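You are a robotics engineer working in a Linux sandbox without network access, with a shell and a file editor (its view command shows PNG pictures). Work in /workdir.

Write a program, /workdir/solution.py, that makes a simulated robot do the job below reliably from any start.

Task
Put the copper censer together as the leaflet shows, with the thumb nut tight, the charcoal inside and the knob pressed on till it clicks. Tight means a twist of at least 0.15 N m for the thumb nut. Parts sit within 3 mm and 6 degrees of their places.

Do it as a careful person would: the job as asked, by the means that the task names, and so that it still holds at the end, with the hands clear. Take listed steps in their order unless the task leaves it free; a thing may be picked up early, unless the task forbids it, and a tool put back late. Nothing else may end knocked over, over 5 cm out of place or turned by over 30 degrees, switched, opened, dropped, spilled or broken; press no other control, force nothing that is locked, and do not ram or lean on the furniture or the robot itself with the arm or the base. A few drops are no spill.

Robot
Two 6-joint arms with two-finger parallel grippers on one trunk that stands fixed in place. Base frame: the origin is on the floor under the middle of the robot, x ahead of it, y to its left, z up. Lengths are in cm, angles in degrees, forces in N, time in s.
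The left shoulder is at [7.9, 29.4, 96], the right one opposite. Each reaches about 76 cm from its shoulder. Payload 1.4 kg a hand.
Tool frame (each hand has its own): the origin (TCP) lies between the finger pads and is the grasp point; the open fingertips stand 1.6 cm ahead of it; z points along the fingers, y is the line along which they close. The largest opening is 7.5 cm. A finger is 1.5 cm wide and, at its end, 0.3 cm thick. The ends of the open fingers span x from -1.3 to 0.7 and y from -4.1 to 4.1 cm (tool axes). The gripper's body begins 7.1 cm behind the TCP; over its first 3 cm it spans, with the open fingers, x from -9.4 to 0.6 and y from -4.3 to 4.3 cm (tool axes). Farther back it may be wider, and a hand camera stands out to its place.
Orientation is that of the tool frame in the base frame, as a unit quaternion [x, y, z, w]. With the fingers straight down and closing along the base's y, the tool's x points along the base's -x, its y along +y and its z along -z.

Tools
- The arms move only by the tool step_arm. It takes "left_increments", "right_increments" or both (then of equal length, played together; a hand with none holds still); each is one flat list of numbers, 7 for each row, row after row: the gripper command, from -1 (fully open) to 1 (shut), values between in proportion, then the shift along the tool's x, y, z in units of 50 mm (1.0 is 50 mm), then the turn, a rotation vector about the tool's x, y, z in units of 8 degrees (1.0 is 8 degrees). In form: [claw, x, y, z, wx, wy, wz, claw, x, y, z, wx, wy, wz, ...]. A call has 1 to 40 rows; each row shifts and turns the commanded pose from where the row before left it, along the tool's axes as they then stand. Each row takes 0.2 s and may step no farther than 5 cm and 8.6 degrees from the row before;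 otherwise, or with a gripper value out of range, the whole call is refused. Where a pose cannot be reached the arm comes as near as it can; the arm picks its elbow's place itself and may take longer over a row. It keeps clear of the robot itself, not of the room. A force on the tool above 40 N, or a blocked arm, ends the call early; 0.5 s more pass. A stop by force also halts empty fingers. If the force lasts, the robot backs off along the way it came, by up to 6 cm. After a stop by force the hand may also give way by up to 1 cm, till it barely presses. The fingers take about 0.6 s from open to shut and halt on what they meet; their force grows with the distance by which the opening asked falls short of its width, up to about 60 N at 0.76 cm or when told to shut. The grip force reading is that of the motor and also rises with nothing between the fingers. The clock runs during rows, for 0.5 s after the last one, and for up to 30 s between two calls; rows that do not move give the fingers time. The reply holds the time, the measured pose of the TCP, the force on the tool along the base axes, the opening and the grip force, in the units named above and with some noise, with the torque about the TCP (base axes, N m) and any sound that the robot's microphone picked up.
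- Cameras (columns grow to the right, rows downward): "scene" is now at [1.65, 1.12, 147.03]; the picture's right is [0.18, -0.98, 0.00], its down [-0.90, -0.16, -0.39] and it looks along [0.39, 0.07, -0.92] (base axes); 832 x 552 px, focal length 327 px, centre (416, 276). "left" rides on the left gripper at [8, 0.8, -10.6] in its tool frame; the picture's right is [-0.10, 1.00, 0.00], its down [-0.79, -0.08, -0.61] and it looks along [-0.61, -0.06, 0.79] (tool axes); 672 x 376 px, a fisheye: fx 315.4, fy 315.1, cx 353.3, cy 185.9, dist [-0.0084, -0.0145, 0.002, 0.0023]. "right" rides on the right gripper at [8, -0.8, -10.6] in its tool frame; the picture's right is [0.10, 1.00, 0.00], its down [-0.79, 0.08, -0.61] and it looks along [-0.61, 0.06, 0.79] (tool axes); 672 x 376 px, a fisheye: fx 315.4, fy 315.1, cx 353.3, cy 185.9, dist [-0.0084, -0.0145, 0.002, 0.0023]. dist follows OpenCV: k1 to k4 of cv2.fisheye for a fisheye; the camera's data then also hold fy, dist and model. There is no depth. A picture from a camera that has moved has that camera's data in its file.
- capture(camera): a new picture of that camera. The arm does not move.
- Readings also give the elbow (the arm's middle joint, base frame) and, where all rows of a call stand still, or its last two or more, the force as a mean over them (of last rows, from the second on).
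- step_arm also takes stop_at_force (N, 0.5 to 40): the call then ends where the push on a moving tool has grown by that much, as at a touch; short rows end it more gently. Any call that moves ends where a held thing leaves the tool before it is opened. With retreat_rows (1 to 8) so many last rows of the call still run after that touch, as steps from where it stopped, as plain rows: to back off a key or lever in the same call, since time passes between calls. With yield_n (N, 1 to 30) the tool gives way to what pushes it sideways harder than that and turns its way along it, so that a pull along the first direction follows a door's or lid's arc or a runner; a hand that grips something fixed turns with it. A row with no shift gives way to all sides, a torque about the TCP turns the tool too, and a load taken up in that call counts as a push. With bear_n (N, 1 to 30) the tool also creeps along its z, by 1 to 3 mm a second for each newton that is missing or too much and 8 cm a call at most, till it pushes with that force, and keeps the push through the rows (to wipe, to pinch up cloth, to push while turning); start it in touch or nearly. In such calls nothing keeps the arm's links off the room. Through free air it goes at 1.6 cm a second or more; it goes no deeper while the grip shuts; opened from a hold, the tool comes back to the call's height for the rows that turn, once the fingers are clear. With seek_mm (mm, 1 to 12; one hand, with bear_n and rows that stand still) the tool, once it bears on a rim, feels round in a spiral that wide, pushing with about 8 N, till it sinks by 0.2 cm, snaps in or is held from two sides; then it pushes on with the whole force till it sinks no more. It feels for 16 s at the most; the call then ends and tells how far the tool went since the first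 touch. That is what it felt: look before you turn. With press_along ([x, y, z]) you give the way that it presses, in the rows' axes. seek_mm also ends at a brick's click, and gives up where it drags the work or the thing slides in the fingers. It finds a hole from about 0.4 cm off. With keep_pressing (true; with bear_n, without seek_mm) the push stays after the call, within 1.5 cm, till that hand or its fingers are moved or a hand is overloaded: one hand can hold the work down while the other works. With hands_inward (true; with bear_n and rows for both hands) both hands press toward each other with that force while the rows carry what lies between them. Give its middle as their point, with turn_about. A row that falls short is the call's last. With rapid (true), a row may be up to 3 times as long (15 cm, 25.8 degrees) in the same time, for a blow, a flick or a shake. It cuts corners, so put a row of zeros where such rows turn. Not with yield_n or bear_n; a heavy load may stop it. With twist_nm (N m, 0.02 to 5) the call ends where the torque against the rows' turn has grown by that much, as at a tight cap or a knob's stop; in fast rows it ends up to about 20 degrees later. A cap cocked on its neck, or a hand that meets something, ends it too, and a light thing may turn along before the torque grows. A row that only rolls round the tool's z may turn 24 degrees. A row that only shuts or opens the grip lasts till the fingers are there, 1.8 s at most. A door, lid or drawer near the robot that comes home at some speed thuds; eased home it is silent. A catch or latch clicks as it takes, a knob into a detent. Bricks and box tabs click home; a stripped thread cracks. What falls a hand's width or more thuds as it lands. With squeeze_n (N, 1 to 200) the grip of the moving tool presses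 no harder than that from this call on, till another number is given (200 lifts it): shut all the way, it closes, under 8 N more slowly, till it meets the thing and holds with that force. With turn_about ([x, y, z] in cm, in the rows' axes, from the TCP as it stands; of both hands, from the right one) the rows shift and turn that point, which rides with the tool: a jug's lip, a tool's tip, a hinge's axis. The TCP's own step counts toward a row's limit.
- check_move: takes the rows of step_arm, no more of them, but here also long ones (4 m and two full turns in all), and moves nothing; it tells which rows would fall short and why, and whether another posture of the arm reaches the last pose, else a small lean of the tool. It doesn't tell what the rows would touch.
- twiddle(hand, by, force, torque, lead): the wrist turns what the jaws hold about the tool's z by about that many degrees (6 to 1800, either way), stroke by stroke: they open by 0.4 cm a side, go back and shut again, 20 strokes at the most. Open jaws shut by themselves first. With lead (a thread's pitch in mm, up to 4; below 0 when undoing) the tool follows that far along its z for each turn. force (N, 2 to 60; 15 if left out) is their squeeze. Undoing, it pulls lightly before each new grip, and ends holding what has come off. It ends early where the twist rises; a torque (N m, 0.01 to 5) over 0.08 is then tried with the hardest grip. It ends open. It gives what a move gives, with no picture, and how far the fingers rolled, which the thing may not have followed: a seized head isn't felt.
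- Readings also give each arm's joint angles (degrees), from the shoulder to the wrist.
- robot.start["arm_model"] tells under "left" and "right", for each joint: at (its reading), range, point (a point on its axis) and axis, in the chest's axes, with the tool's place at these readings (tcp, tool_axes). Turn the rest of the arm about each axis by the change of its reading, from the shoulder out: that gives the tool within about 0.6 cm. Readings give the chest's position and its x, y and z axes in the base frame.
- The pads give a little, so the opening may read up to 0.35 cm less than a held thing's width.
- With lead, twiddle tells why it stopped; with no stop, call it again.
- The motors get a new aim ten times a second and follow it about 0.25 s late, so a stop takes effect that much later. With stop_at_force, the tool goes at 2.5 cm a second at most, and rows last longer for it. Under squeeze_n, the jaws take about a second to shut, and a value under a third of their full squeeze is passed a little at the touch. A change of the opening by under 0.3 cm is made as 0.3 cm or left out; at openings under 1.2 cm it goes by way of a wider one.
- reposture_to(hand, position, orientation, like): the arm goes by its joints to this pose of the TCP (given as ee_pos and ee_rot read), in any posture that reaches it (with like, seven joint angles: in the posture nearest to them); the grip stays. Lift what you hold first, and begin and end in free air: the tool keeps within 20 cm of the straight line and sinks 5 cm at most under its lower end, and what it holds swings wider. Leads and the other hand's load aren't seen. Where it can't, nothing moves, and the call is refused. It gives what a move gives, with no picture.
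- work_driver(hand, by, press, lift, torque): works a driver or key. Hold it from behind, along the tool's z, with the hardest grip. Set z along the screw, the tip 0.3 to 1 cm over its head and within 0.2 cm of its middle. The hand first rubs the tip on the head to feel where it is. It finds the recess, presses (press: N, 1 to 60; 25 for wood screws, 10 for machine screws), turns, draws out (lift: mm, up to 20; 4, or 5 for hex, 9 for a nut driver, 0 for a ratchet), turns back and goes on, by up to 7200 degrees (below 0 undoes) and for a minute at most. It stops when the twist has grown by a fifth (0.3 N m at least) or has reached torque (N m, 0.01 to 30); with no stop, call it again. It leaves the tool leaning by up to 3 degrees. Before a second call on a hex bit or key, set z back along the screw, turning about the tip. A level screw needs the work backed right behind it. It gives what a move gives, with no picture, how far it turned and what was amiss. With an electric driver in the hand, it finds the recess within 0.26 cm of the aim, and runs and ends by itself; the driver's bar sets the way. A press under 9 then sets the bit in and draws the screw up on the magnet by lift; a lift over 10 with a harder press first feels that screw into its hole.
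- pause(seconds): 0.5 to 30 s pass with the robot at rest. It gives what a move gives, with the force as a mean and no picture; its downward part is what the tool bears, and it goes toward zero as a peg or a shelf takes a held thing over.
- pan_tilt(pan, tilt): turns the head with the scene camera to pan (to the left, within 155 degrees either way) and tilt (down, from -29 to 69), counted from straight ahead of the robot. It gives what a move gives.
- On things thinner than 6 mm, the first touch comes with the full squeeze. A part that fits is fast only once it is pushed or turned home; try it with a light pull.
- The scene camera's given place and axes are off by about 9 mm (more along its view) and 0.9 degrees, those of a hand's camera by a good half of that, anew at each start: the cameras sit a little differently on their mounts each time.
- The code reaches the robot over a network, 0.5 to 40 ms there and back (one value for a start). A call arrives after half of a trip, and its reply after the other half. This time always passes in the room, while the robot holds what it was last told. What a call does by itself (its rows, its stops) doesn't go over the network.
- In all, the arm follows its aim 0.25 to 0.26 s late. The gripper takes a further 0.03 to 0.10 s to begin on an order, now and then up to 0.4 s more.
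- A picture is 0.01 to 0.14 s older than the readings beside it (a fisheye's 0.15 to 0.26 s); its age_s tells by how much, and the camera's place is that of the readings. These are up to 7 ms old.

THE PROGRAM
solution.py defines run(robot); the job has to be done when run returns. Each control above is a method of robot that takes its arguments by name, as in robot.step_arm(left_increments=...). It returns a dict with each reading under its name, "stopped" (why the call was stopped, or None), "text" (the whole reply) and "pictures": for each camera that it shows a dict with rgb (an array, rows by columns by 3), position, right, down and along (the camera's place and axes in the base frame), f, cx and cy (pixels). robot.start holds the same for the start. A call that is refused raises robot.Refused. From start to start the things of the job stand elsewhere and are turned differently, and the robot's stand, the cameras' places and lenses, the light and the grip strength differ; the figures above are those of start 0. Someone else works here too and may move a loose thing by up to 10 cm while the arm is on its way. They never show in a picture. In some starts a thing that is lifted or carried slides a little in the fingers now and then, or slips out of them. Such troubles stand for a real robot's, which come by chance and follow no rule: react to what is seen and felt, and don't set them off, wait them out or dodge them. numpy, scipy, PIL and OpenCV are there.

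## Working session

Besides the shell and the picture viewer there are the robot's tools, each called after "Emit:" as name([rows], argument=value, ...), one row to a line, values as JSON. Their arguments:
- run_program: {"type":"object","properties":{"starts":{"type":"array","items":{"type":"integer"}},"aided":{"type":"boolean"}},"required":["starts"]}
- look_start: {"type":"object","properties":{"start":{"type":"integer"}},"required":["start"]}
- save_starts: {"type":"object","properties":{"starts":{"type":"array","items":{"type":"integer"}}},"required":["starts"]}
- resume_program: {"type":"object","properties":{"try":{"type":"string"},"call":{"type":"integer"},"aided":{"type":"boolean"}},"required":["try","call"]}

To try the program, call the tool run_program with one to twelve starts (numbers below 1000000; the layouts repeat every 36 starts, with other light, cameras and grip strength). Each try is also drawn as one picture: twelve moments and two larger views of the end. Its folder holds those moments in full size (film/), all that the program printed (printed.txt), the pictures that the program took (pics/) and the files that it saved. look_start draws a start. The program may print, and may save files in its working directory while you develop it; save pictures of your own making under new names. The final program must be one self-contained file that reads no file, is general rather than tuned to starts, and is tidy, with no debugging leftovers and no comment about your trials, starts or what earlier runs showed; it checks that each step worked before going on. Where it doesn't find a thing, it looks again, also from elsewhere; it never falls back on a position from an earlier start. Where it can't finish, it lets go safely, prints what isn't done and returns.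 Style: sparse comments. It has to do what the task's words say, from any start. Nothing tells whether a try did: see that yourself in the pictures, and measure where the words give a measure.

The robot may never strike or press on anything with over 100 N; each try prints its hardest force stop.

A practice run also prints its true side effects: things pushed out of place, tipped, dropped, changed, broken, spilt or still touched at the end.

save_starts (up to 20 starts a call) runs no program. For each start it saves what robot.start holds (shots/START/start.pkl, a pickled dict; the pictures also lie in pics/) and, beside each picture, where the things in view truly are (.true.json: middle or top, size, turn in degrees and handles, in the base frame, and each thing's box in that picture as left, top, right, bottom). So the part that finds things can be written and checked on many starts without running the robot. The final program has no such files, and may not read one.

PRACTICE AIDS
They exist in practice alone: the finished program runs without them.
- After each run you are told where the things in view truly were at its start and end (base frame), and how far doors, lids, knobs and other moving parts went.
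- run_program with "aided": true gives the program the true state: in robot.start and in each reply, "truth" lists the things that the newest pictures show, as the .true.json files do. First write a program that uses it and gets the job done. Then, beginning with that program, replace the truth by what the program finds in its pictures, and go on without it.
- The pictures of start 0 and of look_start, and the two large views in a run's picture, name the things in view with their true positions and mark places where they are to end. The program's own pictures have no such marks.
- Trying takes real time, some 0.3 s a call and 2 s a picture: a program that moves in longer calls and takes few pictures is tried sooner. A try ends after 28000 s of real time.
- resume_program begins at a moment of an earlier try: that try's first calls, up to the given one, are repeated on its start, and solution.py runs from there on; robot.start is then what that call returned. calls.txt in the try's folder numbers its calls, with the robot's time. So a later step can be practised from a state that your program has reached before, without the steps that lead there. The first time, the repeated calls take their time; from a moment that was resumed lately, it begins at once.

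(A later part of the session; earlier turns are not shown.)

```bash
cd /workdir; cat dev/vision.py dev/shapes.py dev/seats.py dev/sight.py
```

```text
class Camera:
    """A picture with the place of the camera that took it."""

    def __init__(self, shot):
        self.rgb = np.asarray(shot['rgb'], np.float32)
        self.size = np.array(self.rgb.shape[1::-1])
        self.at = np.array(shot['position'], float)
        self.R = Rotation.from_matrix(np.array([shot['right'], shot['down'], shot['along']]).T).as_matrix()
        self.f = np.array([shot['f'], shot.get('fy', shot['f'])])
        self.centre = np.array([shot['cx'], shot['cy']])
        self.dist = np.array(shot['dist']) if shot.get('model') == 'fisheye' else None

    def bend(self, angle):
        return angle * (1 + sum(k * angle ** (2 * i + 2) for i, k in enumerate(self.dist)))

    def project(self, points):
        c = (points - self.at) @ self.R
        if self.dist is None:
            return c[..., :2] / np.maximum(c[..., 2:], 1e-3) * self.f + self.centre
        r = np.maximum(np.hypot(c[..., :1], c[..., 1:2]), 1e-9)
        return c[..., :2] / r * self.bend(np.minimum(np.arctan2(r, c[..., 2:]), 1.5)) * self.f + self.centre

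    def rays(self, pixels):
        m = (pixels - self.centre) / self.f
        if self.dist is None:
            return unit(np.concatenate([m, np.ones_like(m[..., :1])], -1)) @ self.R.T
        r = np.maximum(np.linalg.norm(m, axis=-1, keepdims=True), 1e-9)
        angle = r.copy()
        for _ in range(6):
            angle += r - self.bend(angle)
        return np.concatenate([m / r * np.sin(angle), np.cos(angle)], -1) @ self.R.T

    def sees(self, pixels, margin=3):
        inside = np.all((pixels >= margin) & (pixels < self.size - margin), -1)
        if self.dist is not None:
            inside &= np.linalg.norm((pixels - self.centre) / self.f, axis=-1) < 1.03
        return inside


def sample(image, pixels):
    pixels = pixels.astype(np.float32)
    return cv2.remap(image, pixels[..., 0], pixels[..., 1], cv2.INTER_LINEAR, borderMode=cv2.BORDER_REPLICATE)


class Shape:
    """A solid of revolution. Each piece is a material with its profile (r, z), run with the solid on the left."""

    def __init__(self, *pieces, creases=(), solid=True):
        a, b, stuff, joined = [], [], [], []
        for material, profile in pieces:
            profile = np.array(profile, float).reshape(-1, 2)
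            a += list(profile[:-1])
            b += list(profile[1:])
            stuff += [material] * (len(profile) - 1)
            joined += [True] * (len(profile) - 2) + [False]
        self.solid, self.creases = solid, np.array(creases, float).reshape(-1, 2)
        self.a, self.b, self.stuff = np.array(a), np.array(b), np.array(stuff)
        self.run = unit(self.b - self.a)
        self.normal = np.c_[self.run[:, 1], -self.run[:, 0]]
        self.radius, self.height = np.maximum(self.a, self.b).max(0)
        self.corners = [i for i in np.flatnonzero(joined) if self.run[i] @ self.normal[i + 1] > 0]

    def hit(self, eye, rays):
        """Distance along each ray to the surface and the piece of the profile that it meets; in the shape's frame."""
        d = rays[:, None, :]
        nr, nz = self.normal.T
        c = (self.normal * self.a).sum(1)
        g0, g1 = c - nz * eye[2], -nz * d[..., 2]
        A = nr ** 2 * (d[..., 0] ** 2 + d[..., 1] ** 2) - g1 ** 2
        B = nr ** 2 * (d[..., 0] * eye[0] + d[..., 1] * eye[1]) - g0 * g1
        C = nr ** 2 * (eye[0] ** 2 + eye[1] ** 2) - g0 ** 2
        square = np.where(np.abs(nr) < 1e-6, 0, B * B - A * C)
        root = np.sqrt(np.maximum(square, 0))
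        best = np.full(A.shape, np.inf)
        for sign in (-1, 1):
            t = (-B + sign * root) / np.where(np.abs(A) < 1e-12, 1e-12, A)
            r = np.hypot(eye[0] + t * d[..., 0], eye[1] + t * d[..., 1]) - self.a[:, 0]
            z = eye[2] + t * d[..., 2] - self.a[:, 1]
            along = r * self.run[:, 0] + z * self.run[:, 1]
            on = (square >= 0) & (t > 0) & (np.abs(r * nr + z * nz) < 1e-4)
            on &= (along >= 0) & (along <= np.linalg.norm(self.b - self.a, axis=1))
            best = np.where(on, np.minimum(best, t), best)
        return best.min(1), best.argmin(1)

    def edges(self, eye, gap):
        """Points where an edge may show, with tangent, outward way, piece of the profile and whether it is a crease."""
        rho, phi0 = max(np.hypot(eye[0], eye[1]), 1e-6), np.arctan2(eye[1], eye[0])
        nr, nz = self.normal.T
        level = nr * self.a[:, 0] - nz * (eye[2] - self.a[:, 1])
        out = []

        def add(r, z, phi, n, circle, i, crease):
            c, s, o = np.cos(phi + phi0), np.sin(phi + phi0), np.ones_like(phi)
            tangent = [-s, c, 0 * o] if circle else [self.run[i, 0] * c, self.run[i, 0] * s, self.run[i, 1] * o]
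            out.append(np.c_[r * c, r * s, z * o, *tangent, n[0] * c, n[0] * s, n[1] * o, i * o, crease * o])

        def around(r):
            n = max(12, int(2 * np.pi * r / gap))
            return (np.arange(n) + 0.5) * 2 * np.pi / n

        for i in self.corners:
            phi = around(self.b[i, 0])
            phi = phi[(nr[i] * rho * np.cos(phi) > level[i]) != (nr[i + 1] * rho * np.cos(phi) > level[i + 1])]
            add(*self.b[i], phi, self.normal[i] + self.normal[i + 1], True, i, False)
        for i in np.flatnonzero((nr > 0.05) & (np.abs(level) < nr * rho)):
            n = int(np.linalg.norm(self.b[i] - self.a[i]) / gap + 0.5)
            r, z = (self.a[i] + (np.arange(n)[:, None] + 0.5) / max(n, 1) * (self.b[i] - self.a[i])).T
            for sign in (-1, 1):
                add(r, z, np.full(n, sign * np.arccos(level[i] / (nr[i] * rho))), self.normal[i], False, i, False)
        for r, z in self.creases:
            add(r, z, around(max(r, 0.6)), (-1, 0), True, np.linalg.norm(self.b - (r, z), axis=1).argmin(), True)
        out = np.vstack(out)
        return out[:, :3], out[:, 3:6], out[:, 6:9], out[:, 9].astype(int), out[:, 10] > 0


class Body:
    """A shape standing at `at` (the middle of its underside), with its axis along `up`."""

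    def __init__(self, shape, at, up=UP):
        self.shape, self.at, self.up = shape, np.array(at, float), unit(np.array(up, float))

    def axes(self):
        x = unit(np.cross([0.0, 1.0, 0.0] if abs(self.up[1]) < 0.9 else UP, self.up))
        return np.c_[x, np.cross(self.up, x), self.up]

    def point(self, height):
        return self.at + height * self.up

    def moved(self, R, shift):
        return Body(self.shape, R @ self.at + shift, R @ self.up)

    def hit(self, eye, rays):
        R = self.axes()
        return self.shape.hit((eye - self.at) @ R, rays @ R)

    def overlaps(self, other, eye):
        ways = [body.point(body.shape.height / 2) - eye for body in (self, other)]
        sizes = [np.hypot(body.shape.radius, body.shape.height / 2) for body in (self, other)]
        spread = sum(np.arcsin(min(size / np.linalg.norm(way), 1)) for size, way in zip(sizes, ways))
        return unit(ways[0]) @ unit(ways[1]) > np.cos(spread)

    def outline(self, cam, others=(), gap=2.5):
        """Visible edge points: in space, in the picture, their outward normals there, materials, and creases."""
        R = self.axes()
        pixel = np.linalg.norm(self.point(self.shape.height / 2) - cam.at) / cam.f[0]
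        X, tangent, way, piece, crease = self.shape.edges((cam.at - self.at) @ R, gap * pixel)
        X, tangent, way = X @ R.T + self.at, tangent @ R.T, way @ R.T
        far = np.linalg.norm(X - cam.at, axis=1)
        out = unit(np.cross(tangent, X - cam.at))
        out *= np.where((out * way).sum(1) < 0, -1, 1)[:, None]
        keep = self.hit(cam.at, unit(X - cam.at + out * 0.004 * ~crease[:, None]))[0] > far - 0.12
        behind, what = self.hit(cam.at, unit(X + 1.5 * pixel * out - cam.at))
        stuff = self.shape.stuff[piece]
        keep &= crease | np.isinf(behind) | (self.shape.stuff[what] != stuff)
        for other in filter(lambda other: self.overlaps(other, cam.at), others):
            for step in (-2, 2):
                behind, what = other.hit(cam.at, unit(X + step * pixel * out - cam.at))
                keep &= behind > far
                if step > 0:
                    keep &= crease | np.isinf(behind) | (other.shape.stuff[what] != stuff)
        uv = cam.project(X)
        along = unit(cam.project(X + 0.01 * tangent) - uv + 1e-12)
        normal = np.c_[along[:, 1], -along[:, 0]]
        normal *= np.sign(((cam.project(X + 0.01 * out) - uv) * normal).sum(1))[:, None]
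        keep &= cam.sees(uv)
        return X[keep], uv[keep], normal[keep], stuff[keep], crease[keep]


SHAPES = {
    'foot': Shape(('green', [0, 0, 5.29, 0, 5.59, 0.31, 5.59, 1.56, 4.89, 2.24, 0.29, 2.24]), ('brass', [0.29, 2.24,
                  0.29, 9.11, 0.19, 9.29, 0, 9.29]), solid=False),
    'stem': Shape(('wood', [0.36, 0, 1.39, 0, 1.39, 0.84, 0.98, 1.28, 1.27, 1.87, 1.27, 2.08, 0.98, 2.65, 1.4, 3.12,
                  1.4, 3.97, 0.36, 3.97, 0.36, 0]), creases=[0.36, 3.97]),
    'dish': Shape(('brass', [1, 0, 2.76, 0, 2.8, 1.18, 2.63, 1.18, 2.59, 0.22, 0.31, 0.22, 0.31, 0, 1, 0])),
    'bowl': Shape(('copper', [0.28, 0, 1.6, 0, 1.6, 0.4, 1.1, 0.8, 1.1, 1.2, 2.75, 1.37, 3.81, 2.16, 4.29, 3.02, 4.66,
                  3.94, 4.84, 4.96, 4.5, 4.96, 4.41, 3.94, 4.04, 3.02, 2.8, 1.79, 0.28, 1.79, 0.28, 0]), creases=[4.5,
                  4.96, 0.28, 1.79]),
    'nut': Shape(('brass', [0.29, 0, 0.93, 0, 0.93, 0.49, 1.37, 0.49, 1.37, 1.25, 1.24, 1.38, 0.29, 1.38, 0.29, 0]),
                  creases=[0.29, 1.38]),
    'pan': Shape(('black', [0, 2.7, 2.3, 2.7, 2.3, 0, 2.48, 0, 2.47, 3.27, 2.3, 3.27, 2.3, 2.9, 0, 2.9])),
    'disc': Shape(('black', [0, 0, 1.55, 0, 1.64, 0.09, 1.64, 1.19, 1.55, 1.28, 0, 1.28])),
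    'lid': Shape(('copper', [0, 0, 4.46, 0, 4.46, 0.56, 4.94, 0.56, 4.94, 0.78, 4.65, 0.78, 4.36, 1.9, 3.5, 2.98,
                  2.65, 3.62, 0.84, 4.1]), ('brass', [0.84, 4.1, 0.84, 5.57, 0.35, 5.57, 0.35, 6.32, 0.23, 6.47, 0,
                  6.47])),
    'knob': Shape(('wood', [0, 0, 1.01, 0, 1.23, 0.37, 1.23, 1.62, 0.56, 2.42, 0, 2.5])),
}
SEATS = {'foot': 0.0, 'stem': 2.24, 'dish': 6.21, 'bowl': 6.43, 'nut': 8.22, 'pan': 8.22, 'disc': 11.12, 'lid': 10.83,
         'knob': 16.4}
ROD = 9.29
NAMES = {'foot': 'foot', 'stem': 'stem', 'dish': 'ash dish', 'bowl': 'bowl', 'nut': 'thumb nut', 'pan': 'fire pan',
         'disc': 'charcoal', 'lid': 'lid', 'knob': 'knob'}


def ramp(x, a, b):
    return np.clip((x - a) / (b - a), 0, 1)


def table_colour(cam):
    """The grey of the table's middle, which the other colours are measured against."""
    grid = np.stack(np.meshgrid(np.arange(43, 55, 0.5), np.arange(-20, 20, 0.5), [TABLE]), -1).reshape(1, -1, 3)
    uv = cam.project(grid)
    px = sample(cv2.blur(cam.rgb, (3, 3)), uv)[cam.sees(uv)]
    px = px[px.mean(1) > 0.6 * np.percentile(px.mean(1), 75)]
    tint = np.log((px[:, 0] + px[:, 1] + 8) / (px[:, 2] + 4))
    return np.median(px[tint <= np.percentile(tint, 50)], 0)


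def materials(cam, grey):
    """For each material, a map of how much each pixel looks like it."""
    c = np.log((cv2.GaussianBlur(cam.rgb, (0, 0), 0.7) + 4) / (grey + 4)).astype(np.float32)
    u, v, light = c[..., 0] - c[..., 1], c[..., 1] - c[..., 2], c[..., 1]
    yellow = ramp(v - 1.3 * u, 0.12, 0.32)
    red = ramp(u, 0.14, 0.22) * (1 - yellow)
    shiny = u + 0.25 * light
    smooth = cv2.GaussianBlur(np.dstack([u, v]), (0, 0), 1.0)
    return {'green': ramp(u, -0.035, -0.075) * ramp(v, 0.03, 0.09) * ramp(light, -1.1, -0.8),
            'brass': yellow * ramp(u, 0.0, 0.08),
            'copper': red * ramp(shiny, 0.12, 0.24),
            'wood': red * ramp(shiny, 0.36, 0.22) * ramp(light, -0.25, -0.5),
            'black': ramp(light, -0.65, -0.9) * ramp(u, 0.2, 0.1),
            'table': ramp(np.abs(smooth[..., 0]), 0.09, 0.05) * ramp(np.abs(smooth[..., 1]), 0.08, 0.05)
            * ramp(light, -0.8, -0.6) * ramp(light, 0.3, 0.2)}


def stuff_along(cam, stuff, pixels):
    out = np.zeros(pixels.shape[:2], np.float32)
    for material in set(stuff):
        out[stuff == material] = sample(cam.looks[material], pixels[stuff == material])
    return out


def search(cam, bodies, reach, others=(), scales=(1.0,)):
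    """Slide the bodies' outline over the picture, up to `reach` cm; gives the best score and the shift in space."""
    uv, normal, stuff, core = [], [], [], []
    for body in bodies:
        _, at, out, material, crease = body.outline(cam, [b for b in [*bodies, *others] if b is not body])
        uv, normal, stuff = [*uv, *at[~crease]], [*normal, *out[~crease]], [*stuff, *material[~crease]]
        core += list((at[~crease] + cam.project(body.point(body.shape.height / 2))) / 2)
    if len(uv) < 12:
        return None, np.zeros(3)
    uv, normal, stuff, core = (np.array(v)[::1 + len(uv) // 90] for v in (uv, normal, stuff, core))
    middle = np.mean([body.point(body.shape.height / 2) for body in bodies], 0)
    far, centre = np.linalg.norm(middle - cam.at), cam.project(middle)
    pixel = far / cam.f[0]
    band = np.clip(0.14 * max(body.shape.radius for body in bodies) / pixel, 1.5, 4)
    n = min(int(reach / pixel / (0.6 * band)) + 1, 60)
    steps = np.arange(-n, n + 1) * 0.6 * band
    shifts = np.stack(np.meshgrid(steps, steps), -1).reshape(1, -1, 2)
    best = (-1.0, None, None)
    for scale in scales:
        at, deep = (centre + (p - centre) * scale for p in (uv, core))
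        inner, within, outer = (stuff_along(cam, stuff, p[:, None] + shifts) for p in
                                (at - band * normal, deep, at + band * normal))
        shown = 1 - sample(cam.hidden, at[:, None] + shifts)
        share = 0.25 * (len(bodies) == 1 and bodies[0].shape.solid)
        score = (shown * ((1 - share) * inner + share * within - outer)).sum(0)
        score /= np.maximum(shown.sum(0), 0.45 * len(at))
        if score.max() > best[0]:
            best = (float(score.max()), shifts[0, score.argmax()], scale)
    score, shift, scale = best
    return score, cam.at + cam.rays(centre + shift) * far / scale - middle


def match(cam, body, others, reach):
    """Look across the outline for the picture's edges; gives the points, normals, offsets in pixels and weights."""
    X, uv, normal, stuff, crease = body.outline(cam, others)
    keep = sample(cam.hidden, uv[None])[0] < 0.5 if len(X) else slice(None)
    X, uv, normal, stuff, crease = X[keep], uv[keep], normal[keep], stuff[keep], crease[keep]
    if not len(X):
        return X, normal, np.zeros(0), np.zeros(0), crease
    s = np.arange(-reach - 3, reach + 3.1, 0.5)
    line = uv[:, None] + s[:, None] * normal[:, None]
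    beside = normal[:, None, ::-1] * [1, -1]
    colour = sum(sample(cam.rgb, line + k * beside) for k in (-1, 0, 1)) / 3
    change = colour[:, 8:-4] - colour[:, 4:-8]
    slope = np.linalg.norm(colour[:, 2:] - colour[:, :-2], axis=2)
    slope = cv2.GaussianBlur(slope, (5, 1), 1.0)
    like = stuff_along(cam, stuff, line)
    inside, outside = like[:, 1:-11], like[:, 11:-1]
    fits = np.where(crease[:, None], inside * ramp(-change.sum(2) / (colour[:, 4:-8].sum(2) + 20), 0.03, 0.3),
                    np.clip(inside - outside, 0, 1))
    mid = slope[:, 5:-5]
    peak = (mid >= slope[:, 4:-6]) & (mid > slope[:, 6:-4])
    merit = peak * fits * np.sqrt(mid) * np.exp(-0.5 * (s[6:-6] / reach) ** 2)
    rows, k = np.arange(len(X)), merit.argmax(1)
    a, b, c = (slope[rows, k + 5 + i] for i in (-1, 0, 1))
    offset = s[k + 6] + 0.25 * (a - c) / np.minimum(a - 2 * b + c, -1e-6)
    weight = (merit[rows, k] > 0) * ramp(fits[rows, k], 0.15, 0.6) * ramp(b, 2, 9)
    return X, normal, np.where(weight > 0, offset, 0), weight, crease


def pull(cam, X, normal):
    """How many pixels each edge point moves along its normal for each cm that it moves in space."""
    uv = cam.project(X)
    return np.stack([((cam.project(X + 1e-3 * e) - uv) * normal).sum(1) * 1e3 for e in np.eye(3)], 1)


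def evidence(cam, body, others, reach):
    """The edges found for a body: points, pulls, offsets, weights for a fit, and the share that fits."""
    X, normal, offset, weight, crease = match(cam, body, others, reach)
    share = ((weight > 0.05) & (np.abs(offset) < 1.0))[~crease].sum() / max((~crease).sum(), 15)
    weight = weight / (1 + (offset / (0.25 * reach)) ** 2) ** 2
    return X, pull(cam, X, normal), offset, weight / 0.4 ** 2 / (1 + weight.sum() / 50), share


def fit_body(cam, body, others, loose, tilt, start=None):
    """Fit a body's place and axis to the picture, within about `loose` cm and `tilt` degrees of where it is."""
    prior = np.diag(1 / np.r_[np.ones(3) * loose, np.ones(3) * np.radians(tilt)] ** 2)
    middle, x = body.point(body.shape.height / 2), np.r_[np.zeros(3) if start is None else start, 0, 0, 0]
    for reach in (6, 4, 3, 2, 2, 0):
        fitted = body.moved(turn(x[3:]), middle + x[:3] - turn(x[3:]) @ middle)
        if reach:
            X, G, offset, weight, share = evidence(cam, fitted, others, reach)
            J = np.c_[G, np.cross(X - middle - x[:3], G)]
            x += np.linalg.solve(J.T @ (J * weight[:, None]) + prior, J.T @ (weight * offset) - prior @ x)
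    return fitted, share
```

```bash
cd /workdir; cat dev/fingers.py dev/survey.py dev/bench.py dev/dbg.py dev/mkres.py dev/x3.py
```

```text
FINGER = np.array([[0.86, 0.18, 1.3], [0.86, 0.62, -1.3], [0.86, 2.35, -5.6],
                   [-0.14, 0.0, 1.25], [-2.64, 0.0, -1.3], [-7.04, 0.1, -5.6]])


def finger_corners(side, width):
    """The outer edge on the camera's side, then the inner edge on the far side; from the tip up, in tool axes."""
    return (FINGER + [0, width / 2, 0]) * [1, side, 1]


def find_mount(cam, p, R, width):
    """How far the camera sits from its stated place (tool axes), from the fingers' outline; with the contrast found."""
    points, normals = [], []
    for side in (1, -1):
        v = finger_corners(side, width) @ R.T + p
        middle = cam.project(v[[1, 4]]).mean(0)
        for a, b in ((v[0], v[1]), (v[1], (v[1] + v[2]) / 2), (v[3] * 0.7 + v[4] * 0.3, v[4])):
            line = a + np.linspace(0.05, 0.95, 10)[:, None] * (b - a)
            across = unit(cam.project(b) - cam.project(a))[::-1] * [1, -1]
            points.append(line)
            normals.append(np.tile(across * np.sign(across @ (cam.project(line[5]) - middle)), (10, 1)))
    points, normals = np.vstack(points), np.vstack(normals)
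    grey = cv2.GaussianBlur(cam.rgb.mean(2), (0, 0), 0.6)
    best, score = np.zeros(3), 0.0
    for step, n, band in ((0.15, 10, 3.0), (0.05, 7, 1.5), (0.02, 5, 1.0)):
        k = np.arange(-n, n + 1) * step
        shifts = best + np.stack(np.meshgrid(k, k, k), -1).reshape(-1, 3)
        uv = cam.project(points - (shifts @ R.T)[:, None])
        inner, outer = sample(grey, uv - band * normals), sample(grey, uv + band * normals)
        contrast = ((outer - inner) / (outer + inner + 10)).mean(1)
        best, score = shifts[contrast.argmax()], max(score, contrast.max())
    return best, score


def finger_mask(cam, p, R, width):
    mask = np.zeros(cam.rgb.shape[:2], np.uint8)
    u = np.linspace(0, 1, 8)[:, None]
    for side in (1, -1):
        v = finger_corners(side, width)
        v = np.vstack([v, v[:3] * [1, 0, 1] + [0, side * width / 2, 0]]).reshape(3, 3, 3)
        for a, b in zip(u[:-1], u[1:]):
            for k, stretch in ((0, 1.0), (1, 1.3)):
                piece = np.vstack([v[:, k] + stretch * t * (v[:, k + 1] - v[:, k]) for t in (a, b)])
                cv2.fillConvexPoly(mask, cv2.convexHull(np.int32(cam.project(piece @ R.T + p).round())), 1)
    y = np.linspace(-1, 1, 15) * (width / 2 + 3)
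    body = np.r_[np.c_[0.7 + 0 * y, y, -6.2 + 0 * y], np.c_[0.7 + 0 * y, -y, -14 + 0 * y]]
    cv2.fillPoly(mask, [np.int32(cam.project(body @ R.T + p))], 1)
    return cv2.dilate(mask, cv2.getStructuringElement(cv2.MORPH_ELLIPSE, (7, 7))).astype(np.float32)


def on_level(cam, point, z):
    """Where the ray through a point meets the level z."""
    return cam.at + (point - cam.at) * (z - cam.at[2]) / (point[2] - cam.at[2])


def ring(n):
    angle = np.arange(n) * 2 * np.pi / n
    return np.c_[np.cos(angle), np.sin(angle), 0 * angle]


def table_around(cam, body):
    """The share of the ground round a body that looks like the table."""
    rings = np.stack([body.at + ring(24) * (body.shape.radius + gap) for gap in (1.2, 2.2)])
    free = np.isinf(body.hit(cam.at, unit(rings.reshape(-1, 3) - cam.at))[0])
    return float(sample(cam.looks['table'], cam.project(rings)).ravel()[free].mean())


def find_on_table(cam, group, known):
    """Where the scene picture best shows a group of bodies (the first on the table), apart from known ones."""
    base = group[0]
    best, half = (0.55 if base.shape.solid else 0.4, None), UP * np.mean([b.point(b.shape.height / 2)[2] - TABLE for b in group])
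    tile = np.stack(np.meshgrid(np.arange(-4, 4.1, 0.5), np.arange(-4, 4.1, 0.5), [min(half[2], 2.5)]), -1)[:, :, 0]
    for x in np.arange(25, 78, 7.0):
        for y in np.arange(-56, 57, 7.0):
            at = np.array([x, y, TABLE])
            uv = cam.project(at + tile)
            if (sample(cam.looks[base.shape.stuff[0]], uv) * cam.sees(uv)).sum() < 4:
                continue
            for reach, scales in ((4.0, (1.0,)), (0.8, (0.95, 1.05))):
                score, shift = search(cam, [b.moved(np.eye(3), at - base.at) for b in group], reach, scales=scales)
                at = on_level(cam, at + shift + half, TABLE + half[2]) - half
            ray = unit(at + half - cam.at)[None]
            if score and score > best[0] and all(np.isinf(other.hit(cam.at, ray)[0][0]) for other in known):
                score *= ramp(table_around(cam, Body(base.shape, at)), 0.1, 0.45)
                best = max(best, (score, at), key=lambda b: b[0])
    return best[1]


def find_bounds(cam, parts):
    """The table's front edge (x), the span of y that surely is table, and the leaflet's foot (x, least y, most y)."""
    low = min(part.at[1] - part.shape.radius for part in parts)
    high = max(part.at[1] + part.shape.radius for part in parts)
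    xs, ys = np.arange(18, 85, 0.5), np.arange(low - 5, high + 5, 0.5)
    uv = cam.project(np.stack(np.meshgrid(xs, ys, [TABLE], indexing='ij'), -1)[:, :, 0])
    table = sample(cam.looks['table'], uv)[:, np.abs(ys - (low + high) / 2) < 20].mean(1) > 0.8
    front = min([part.at[0] - part.shape.radius for part in parts] + list(xs[table][:1] + 2.0))
    colour = sample(cv2.blur(cam.rgb, (3, 3)), uv) / cam.grey
    paper = (colour.min(2) > 1.05) & (colour[..., 1] > 1.13) & (xs > front + 15)[:, None]
    rows = np.flatnonzero(paper.sum(1) > 40)
    if not len(rows):
        return front, (low, high), (max(part.at[0] + part.shape.radius for part in parts), low, high)
    span = ys[paper[rows[0]:rows[0] + 6].mean(0) > 0.5]
    return front, (low, high), (xs[rows[0]] - 1.0, np.median(span) - 24, np.median(span) + 24)


class Part(Body):
    def __init__(self, name, at):
        super().__init__(SHAPES[name], at)
        self.name, self.doubt, self.fitted = name, 2.0, name == 'foot'


class Bench:
    """What is known of the parts, and the ways of looking at them."""

    def __init__(self, robot):
        self.link = Link(robot)
        self.arms = self.link.arms
        self.parts, self.sighted = {}, {}
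        self.scene_shift, self.bounds = np.zeros(3), None

    def standing(self):
        parts = [self.parts[name] for name in SHAPES if name in self.parts]
        return [part for part in parts if all(arm.load is not part for arm in self.arms)]

    def groups(self):
        """The censer as far as it is built, then each loose part."""
        stack = [part for part in self.standing() if part.fitted]
        return [stack] * bool(stack) + [[part] for part in self.standing() if not part.fitted]

    def scene(self, tilt=57):
        self.link.call('pan_tilt', pan=0, tilt=tilt)
        cam = Camera(self.link.call('capture', camera='scene')['pictures']['scene'])
        cam.at = cam.at + self.scene_shift
        cam.grey = table_colour(cam)
        cam.looks, cam.hidden = materials(cam, cam.grey), np.zeros(cam.rgb.shape[:2], np.float32)
        return cam

    def picture(self, arm):
        """A picture of the hand's camera, with the tool's pose."""
        cam = Camera(self.link.call('capture', camera=arm.name)['pictures'][arm.name])
        p, R, axes, _ = arm.chain(arm.q)
        if arm.mount is None:
            offset, contrast = find_mount(cam, p, R, arm.width)
            if contrast < 0.25:
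                raise Trouble(f'the {arm.name} camera does not show its fingers')
            arm.mount = ((cam.at - p) @ R, R.T @ cam.R, offset)
        place, facing, offset = arm.mount
        R = cam.R @ facing.T
        p, R = cam.at - R @ place + arm.shift, turn(arm.twist @ axes[3:]) @ R
        cam.at, cam.R = p + R @ (place + offset), R @ facing
        if arm.grey is None:
            arm.grey = table_colour(cam)
        cam.looks, cam.hidden = materials(cam, arm.grey), finger_mask(cam, p, R, arm.width)
        return cam, p, R

    def look(self, arm, wanted=None):
        """Fit the hand's true pose, the held part and the places of the parts in view; gives the parts seen."""
        cam, p, R = self.picture(arm)
        gone = np.linalg.norm(arm.p - arm.seen_from)
        arm.doubt = arm.doubt + np.diag(np.r_[[0.05 + 0.008 * gone] * 3, [np.radians(0.3 + 0.025 * gone)] * 3] ** 2)
        arm.seen_from = arm.p
        if arm.load:
            self.check_hold(arm, cam, p, R)
        held = [arm.hold.moved(R, p)] if arm.load else []
        found = []
        for group in self.groups():
            middle = np.mean([part.point(part.shape.height / 2) for part in group], 0)
            far = np.linalg.norm(middle - cam.at)
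            if far < 48 and unit(middle - cam.at) @ cam.R[:, 2] > 0.45:
                blur = np.sqrt(group[0].doubt ** 2 + arm.doubt[0, 0] + arm.doubt[3, 3] * far ** 2)
                reach = np.clip(2.5 * blur, 2.5 if wanted in group else 1.0, 4.5)
                others = [part for part in self.standing() if part not in group] + held
                score, shift = search(cam, group, reach, others, (0.95, 1.0, 1.05) if blur > 0.8 else (1.0,))
                dbg('   search', group[-1].name, score and round(score, 2), shift, round(reach, 1))
                if score and score > (0.5 if group[0].shape.solid else 0.35):
                    found.append((group, middle, shift))
        seen = self.fit_view(arm, cam, p, found, held)
        arm.view = cam
        dbg_look(self, arm, cam, seen)
        return seen

    def fit_view(self, arm, cam, p, found, held):
        """Least squares for the hand's pose (six numbers) and each found group's place on the table (two each)."""
        n = 6 + 2 * len(found)
        prior = np.diag(np.r_[np.zeros(6), np.repeat([group[0].doubt ** -2 for group, _, _ in found], 2)])
        prior[:6, :6] = np.linalg.inv(arm.doubt)

        def rows(i, X, G):
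            J = np.zeros((len(G), n))
            J[:, :6], J[:, 6 + 2 * i:8 + 2 * i] = -np.c_[G, np.cross(X - p, G)], G[:, :2]
            return J

        H, g = prior.copy(), np.zeros(n)
        for i, (_, middle, shift) in enumerate(found):
            G = Body(None, middle, middle + shift - cam.at).axes().T * [[1], [1], [0.08]]
            G *= cam.f[0] / np.linalg.norm(middle - cam.at) / 1.5
            J = rows(i, middle, G)
            H, g = H + J.T @ J, g + J.T @ G @ shift
        x, at, R, shares = np.linalg.solve(H, g), cam.at, cam.R, []
        for reach in (6, 4, 3, 2, 2, 0):
            cam.at, cam.R = p + x[:3] + turn(x[3:6]) @ (at - p), turn(x[3:6]) @ R
            if not reach:
                break
            bodies = {part: Body(part.shape, part.at, part.up) for part in self.standing()}
            for i, (group, _, _) in enumerate(found):
                for part in group:
                    bodies[part].at[:2] += x[6 + 2 * i:8 + 2 * i]
            front = [body.moved(turn(x[3:6]), p + x[:3] - turn(x[3:6]) @ p) for body in held]
            H, g, shares = prior.copy(), -prior @ x, []
            for i, (group, _, _) in enumerate(found):
                fits = []
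                for part in group:
                    others = [body for other, body in bodies.items() if other is not part] + front
                    X, G, offset, weight, share = evidence(cam, bodies[part], others, reach)
                    J = rows(i, X, G)
                    H, g = H + J.T @ (J * weight[:, None]), g + J.T @ (weight * offset)
                    fits.append((share, len(X) + 1e-6))
                shares.append(np.average(*np.array(fits).T[:1], weights=np.array(fits)[:, 1]))
            x = x + np.linalg.solve(H, g)
        dbg('   fit', x[:3], np.degrees(x[3:6]), ' '.join(f'{f[0][-1].name}:{s:.2f}' for f, s in zip(found, shares)))
        if min(shares, default=1) < 0.3:
            cam.at, cam.R = at, R
            return self.fit_view(arm, cam, p, [f for f, s in zip(found, shares) if s > min(shares)], held)
        arm.correct(x[:3], x[3:6])
        arm.doubt = np.linalg.inv(H)[:6, :6]
        for i, (group, _, _) in enumerate(found):
            for part in group:
                part.at[:2] += x[6 + 2 * i:8 + 2 * i]
                part.doubt = 0.5
        return [part for group, _, _ in found for part in group]

    def check_hold(self, arm, cam, p, R):
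        """Follow the held part in the fingers."""
        body, others = arm.hold.moved(R, p), self.standing()
        fitted, share = fit_body(cam, body, others, 0.1, 1.5)
        dbg('   hold', round(share, 2), (fitted.at - body.at) @ R, np.degrees(fitted.up - body.up) @ R)
        if share < 0.4:
            score, shift = search(cam, [body], 1.5, others)
            slid, better = fit_body(cam, body, others, 0.6, 8, shift)
            dbg('   hold again', score, round(better, 2), (slid.at - body.at) @ R, np.degrees(slid.up - body.up) @ R)
            if better > max(share + 0.15, 0.4):
                fitted, share = slid, better
        if share >= 0.3:
            arm.hold = fitted.moved(R.T, -R.T @ p)

import pickle, time
np.set_printoptions(precision=2, suppress=True, linewidth=200)
LOG = []
TRUTH = {}
_call = Link.call
def _logged(self, control, **k):
    r = _call(self, control, **k)
    LOG.append(dict(n=len(LOG)+1, control=control, args=k, reply={a: b for a, b in r.items() if a != 'pictures'},
                    arms={a.name: dict(q=a.q.copy(), aim=a.aim.copy(), p=a.p.copy(), R=a.R.copy(), w=a.width, sag=a.sag.copy()) for a in self.arms}))
    extra = {a: b for a, b in r.items() if a not in self.robot.start and a not in ('taken', 'truth', 'pictures', 'text', 'stopped') and 'allow a turn' not in a and 'mean force' not in a}
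    if r.get('stopped') or extra: dbg('  !', control, r.get('stopped'), extra)
    if r.get('truth'):
        TRUTH.clear(); TRUTH.update(truth(r))
    return r
Link.call = _logged
def savelog(): pickle.dump(LOG, open('log.pkl', 'wb'))
def truth(r): return {t['name'].split()[-1]: t for t in r['truth']}
_F = open('dbg.txt', 'w')
def dbg(*a): print(len(LOG), *a, file=_F, flush=True)
def true_at(n): t = TRUTH[n]; return np.r_[t['centre'][:2], t['foot_top_z'][0]]
def dbg_look(bench, arm, cam, seen):
    bodies = list(seen) + ([arm.held()] if arm.load else [])
    LOG[-1]['look'] = dict(at=cam.at, R=cam.R, grey=arm.grey, p=arm.p, Rt=arm.R, w=arm.width, load=arm.load and arm.load.name,
        bodies={q.name: (q.at.copy(), q.up.copy()) for q in bench.standing()}, held=arm.load and (arm.held().at, arm.held().up), seen=[q.name for q in seen])
    msg = ''
    if arm.load and arm.load.name in TRUTH:
        n = arm.load.name; b = arm.held(); t = TRUTH[n]
        e = b.point(b.shape.height/2) - t['centre']
        msg = f"held {n} at {b.at} up {np.degrees(b.up[:2])} tilt {np.degrees(np.arccos(min(b.up[2],1))):.1f}/{t['tilt']} err {e}"
        if n != 'foot' and 'foot' in TRUTH: msg += f" rel-foot est {b.at[:2]-bench.parts['foot'].at[:2]} err {e[:2]-(bench.parts['foot'].at-true_at('foot'))[:2]}"
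    dbg('LOOK', arm.name, 'p', arm.p, 'shift', arm.shift, 'twist', np.degrees(arm.twist), ' '.join(f"{q.name}{(q.at-true_at(q.name))[:2]}" if q.name in TRUTH else q.name for q in seen), msg)
    im = (255*(cam.rgb/255)**.75).astype(np.uint8); im = cv2.resize(im, None, fx=2, fy=2, interpolation=cv2.INTER_CUBIC)
    allb = bench.standing() + bodies[len(seen):]
    for b in allb:
        if unit(b.at-cam.at) @ cam.R[:, 2] < .4: continue
        col = (255, 0, 255) if b not in bench.standing() else (0, 255, 255) if b in seen else (255, 0, 0)
        for u in b.outline(cam, [o for o in allb if o is not b], 4)[1]:
            cv2.circle(im, tuple(int(v*16) for v in u*2+.5), 14, col, -1, cv2.LINE_AA, 4)
    cv2.imwrite(f'look{len(LOG):03d}.jpg', im[::-1, ::-1, ::-1], [cv2.IMWRITE_JPEG_QUALITY, 88])
def checkpoint(B):
    d = dict(B={k: v for k, v in B.__dict__.items() if k not in ('link', 'arms', 'parts')},
             parts={n: {k: v for k, v in p.__dict__.items() if k != 'shape'} for n, p in B.parts.items()},
             arms=[{k: (v.name if k == 'load' and v else (v.at, v.up) if k == 'hold' and v else v) for k, v in a.__dict__.items() if k not in ('link', 'view')} for a in B.arms])
    pickle.dump(d, open(f'ckpt{len(LOG):03d}.pkl', 'wb')); dbg('CHECKPOINT')
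def restore(robot):
    import base64
    d = pickle.loads(base64.b64decode(CKPT)); B = Builder.__new__(Builder); B.__dict__.update(d['B'])
    L = B.link = Link.__new__(Link); L.robot, L.state = robot, robot.start
    B.parts = {}
    for n, v in d['parts'].items(): B.parts[n] = Part(n, v['at']); B.parts[n].__dict__.update(v)
    B.arms = L.arms = []
    for v in d['arms']:
        a = Arm.__new__(Arm); a.__dict__.update(v); a.link = L; B.arms.append(a)
        if a.load: a.load = B.parts[a.load]; a.hold = Body(a.load.shape, *a.hold)
    LOG.extend([{}]*CKPT_N)
    return B
import sys,base64
run,n=sys.argv[1],int(sys.argv[2])
open('/workdir/dev/ck.py','w').write(f"\nCKPT_N = {n}\nCKPT = {base64.b64encode(open(f'/workdir/runs/{run}/ckpt{n:03d}.pkl','rb').read())!r}\n")

def run(robot):
    try:
        B = Builder(robot); B.get_bearings(); B.persist(B.place_foot)
        for n in ('stem', 'dish', 'bowl'): B.persist(B.thread, n)
    except Trouble as e: print('TROUBLE', e); dbg('TROUBLE', e)
    finally: savelog()
```

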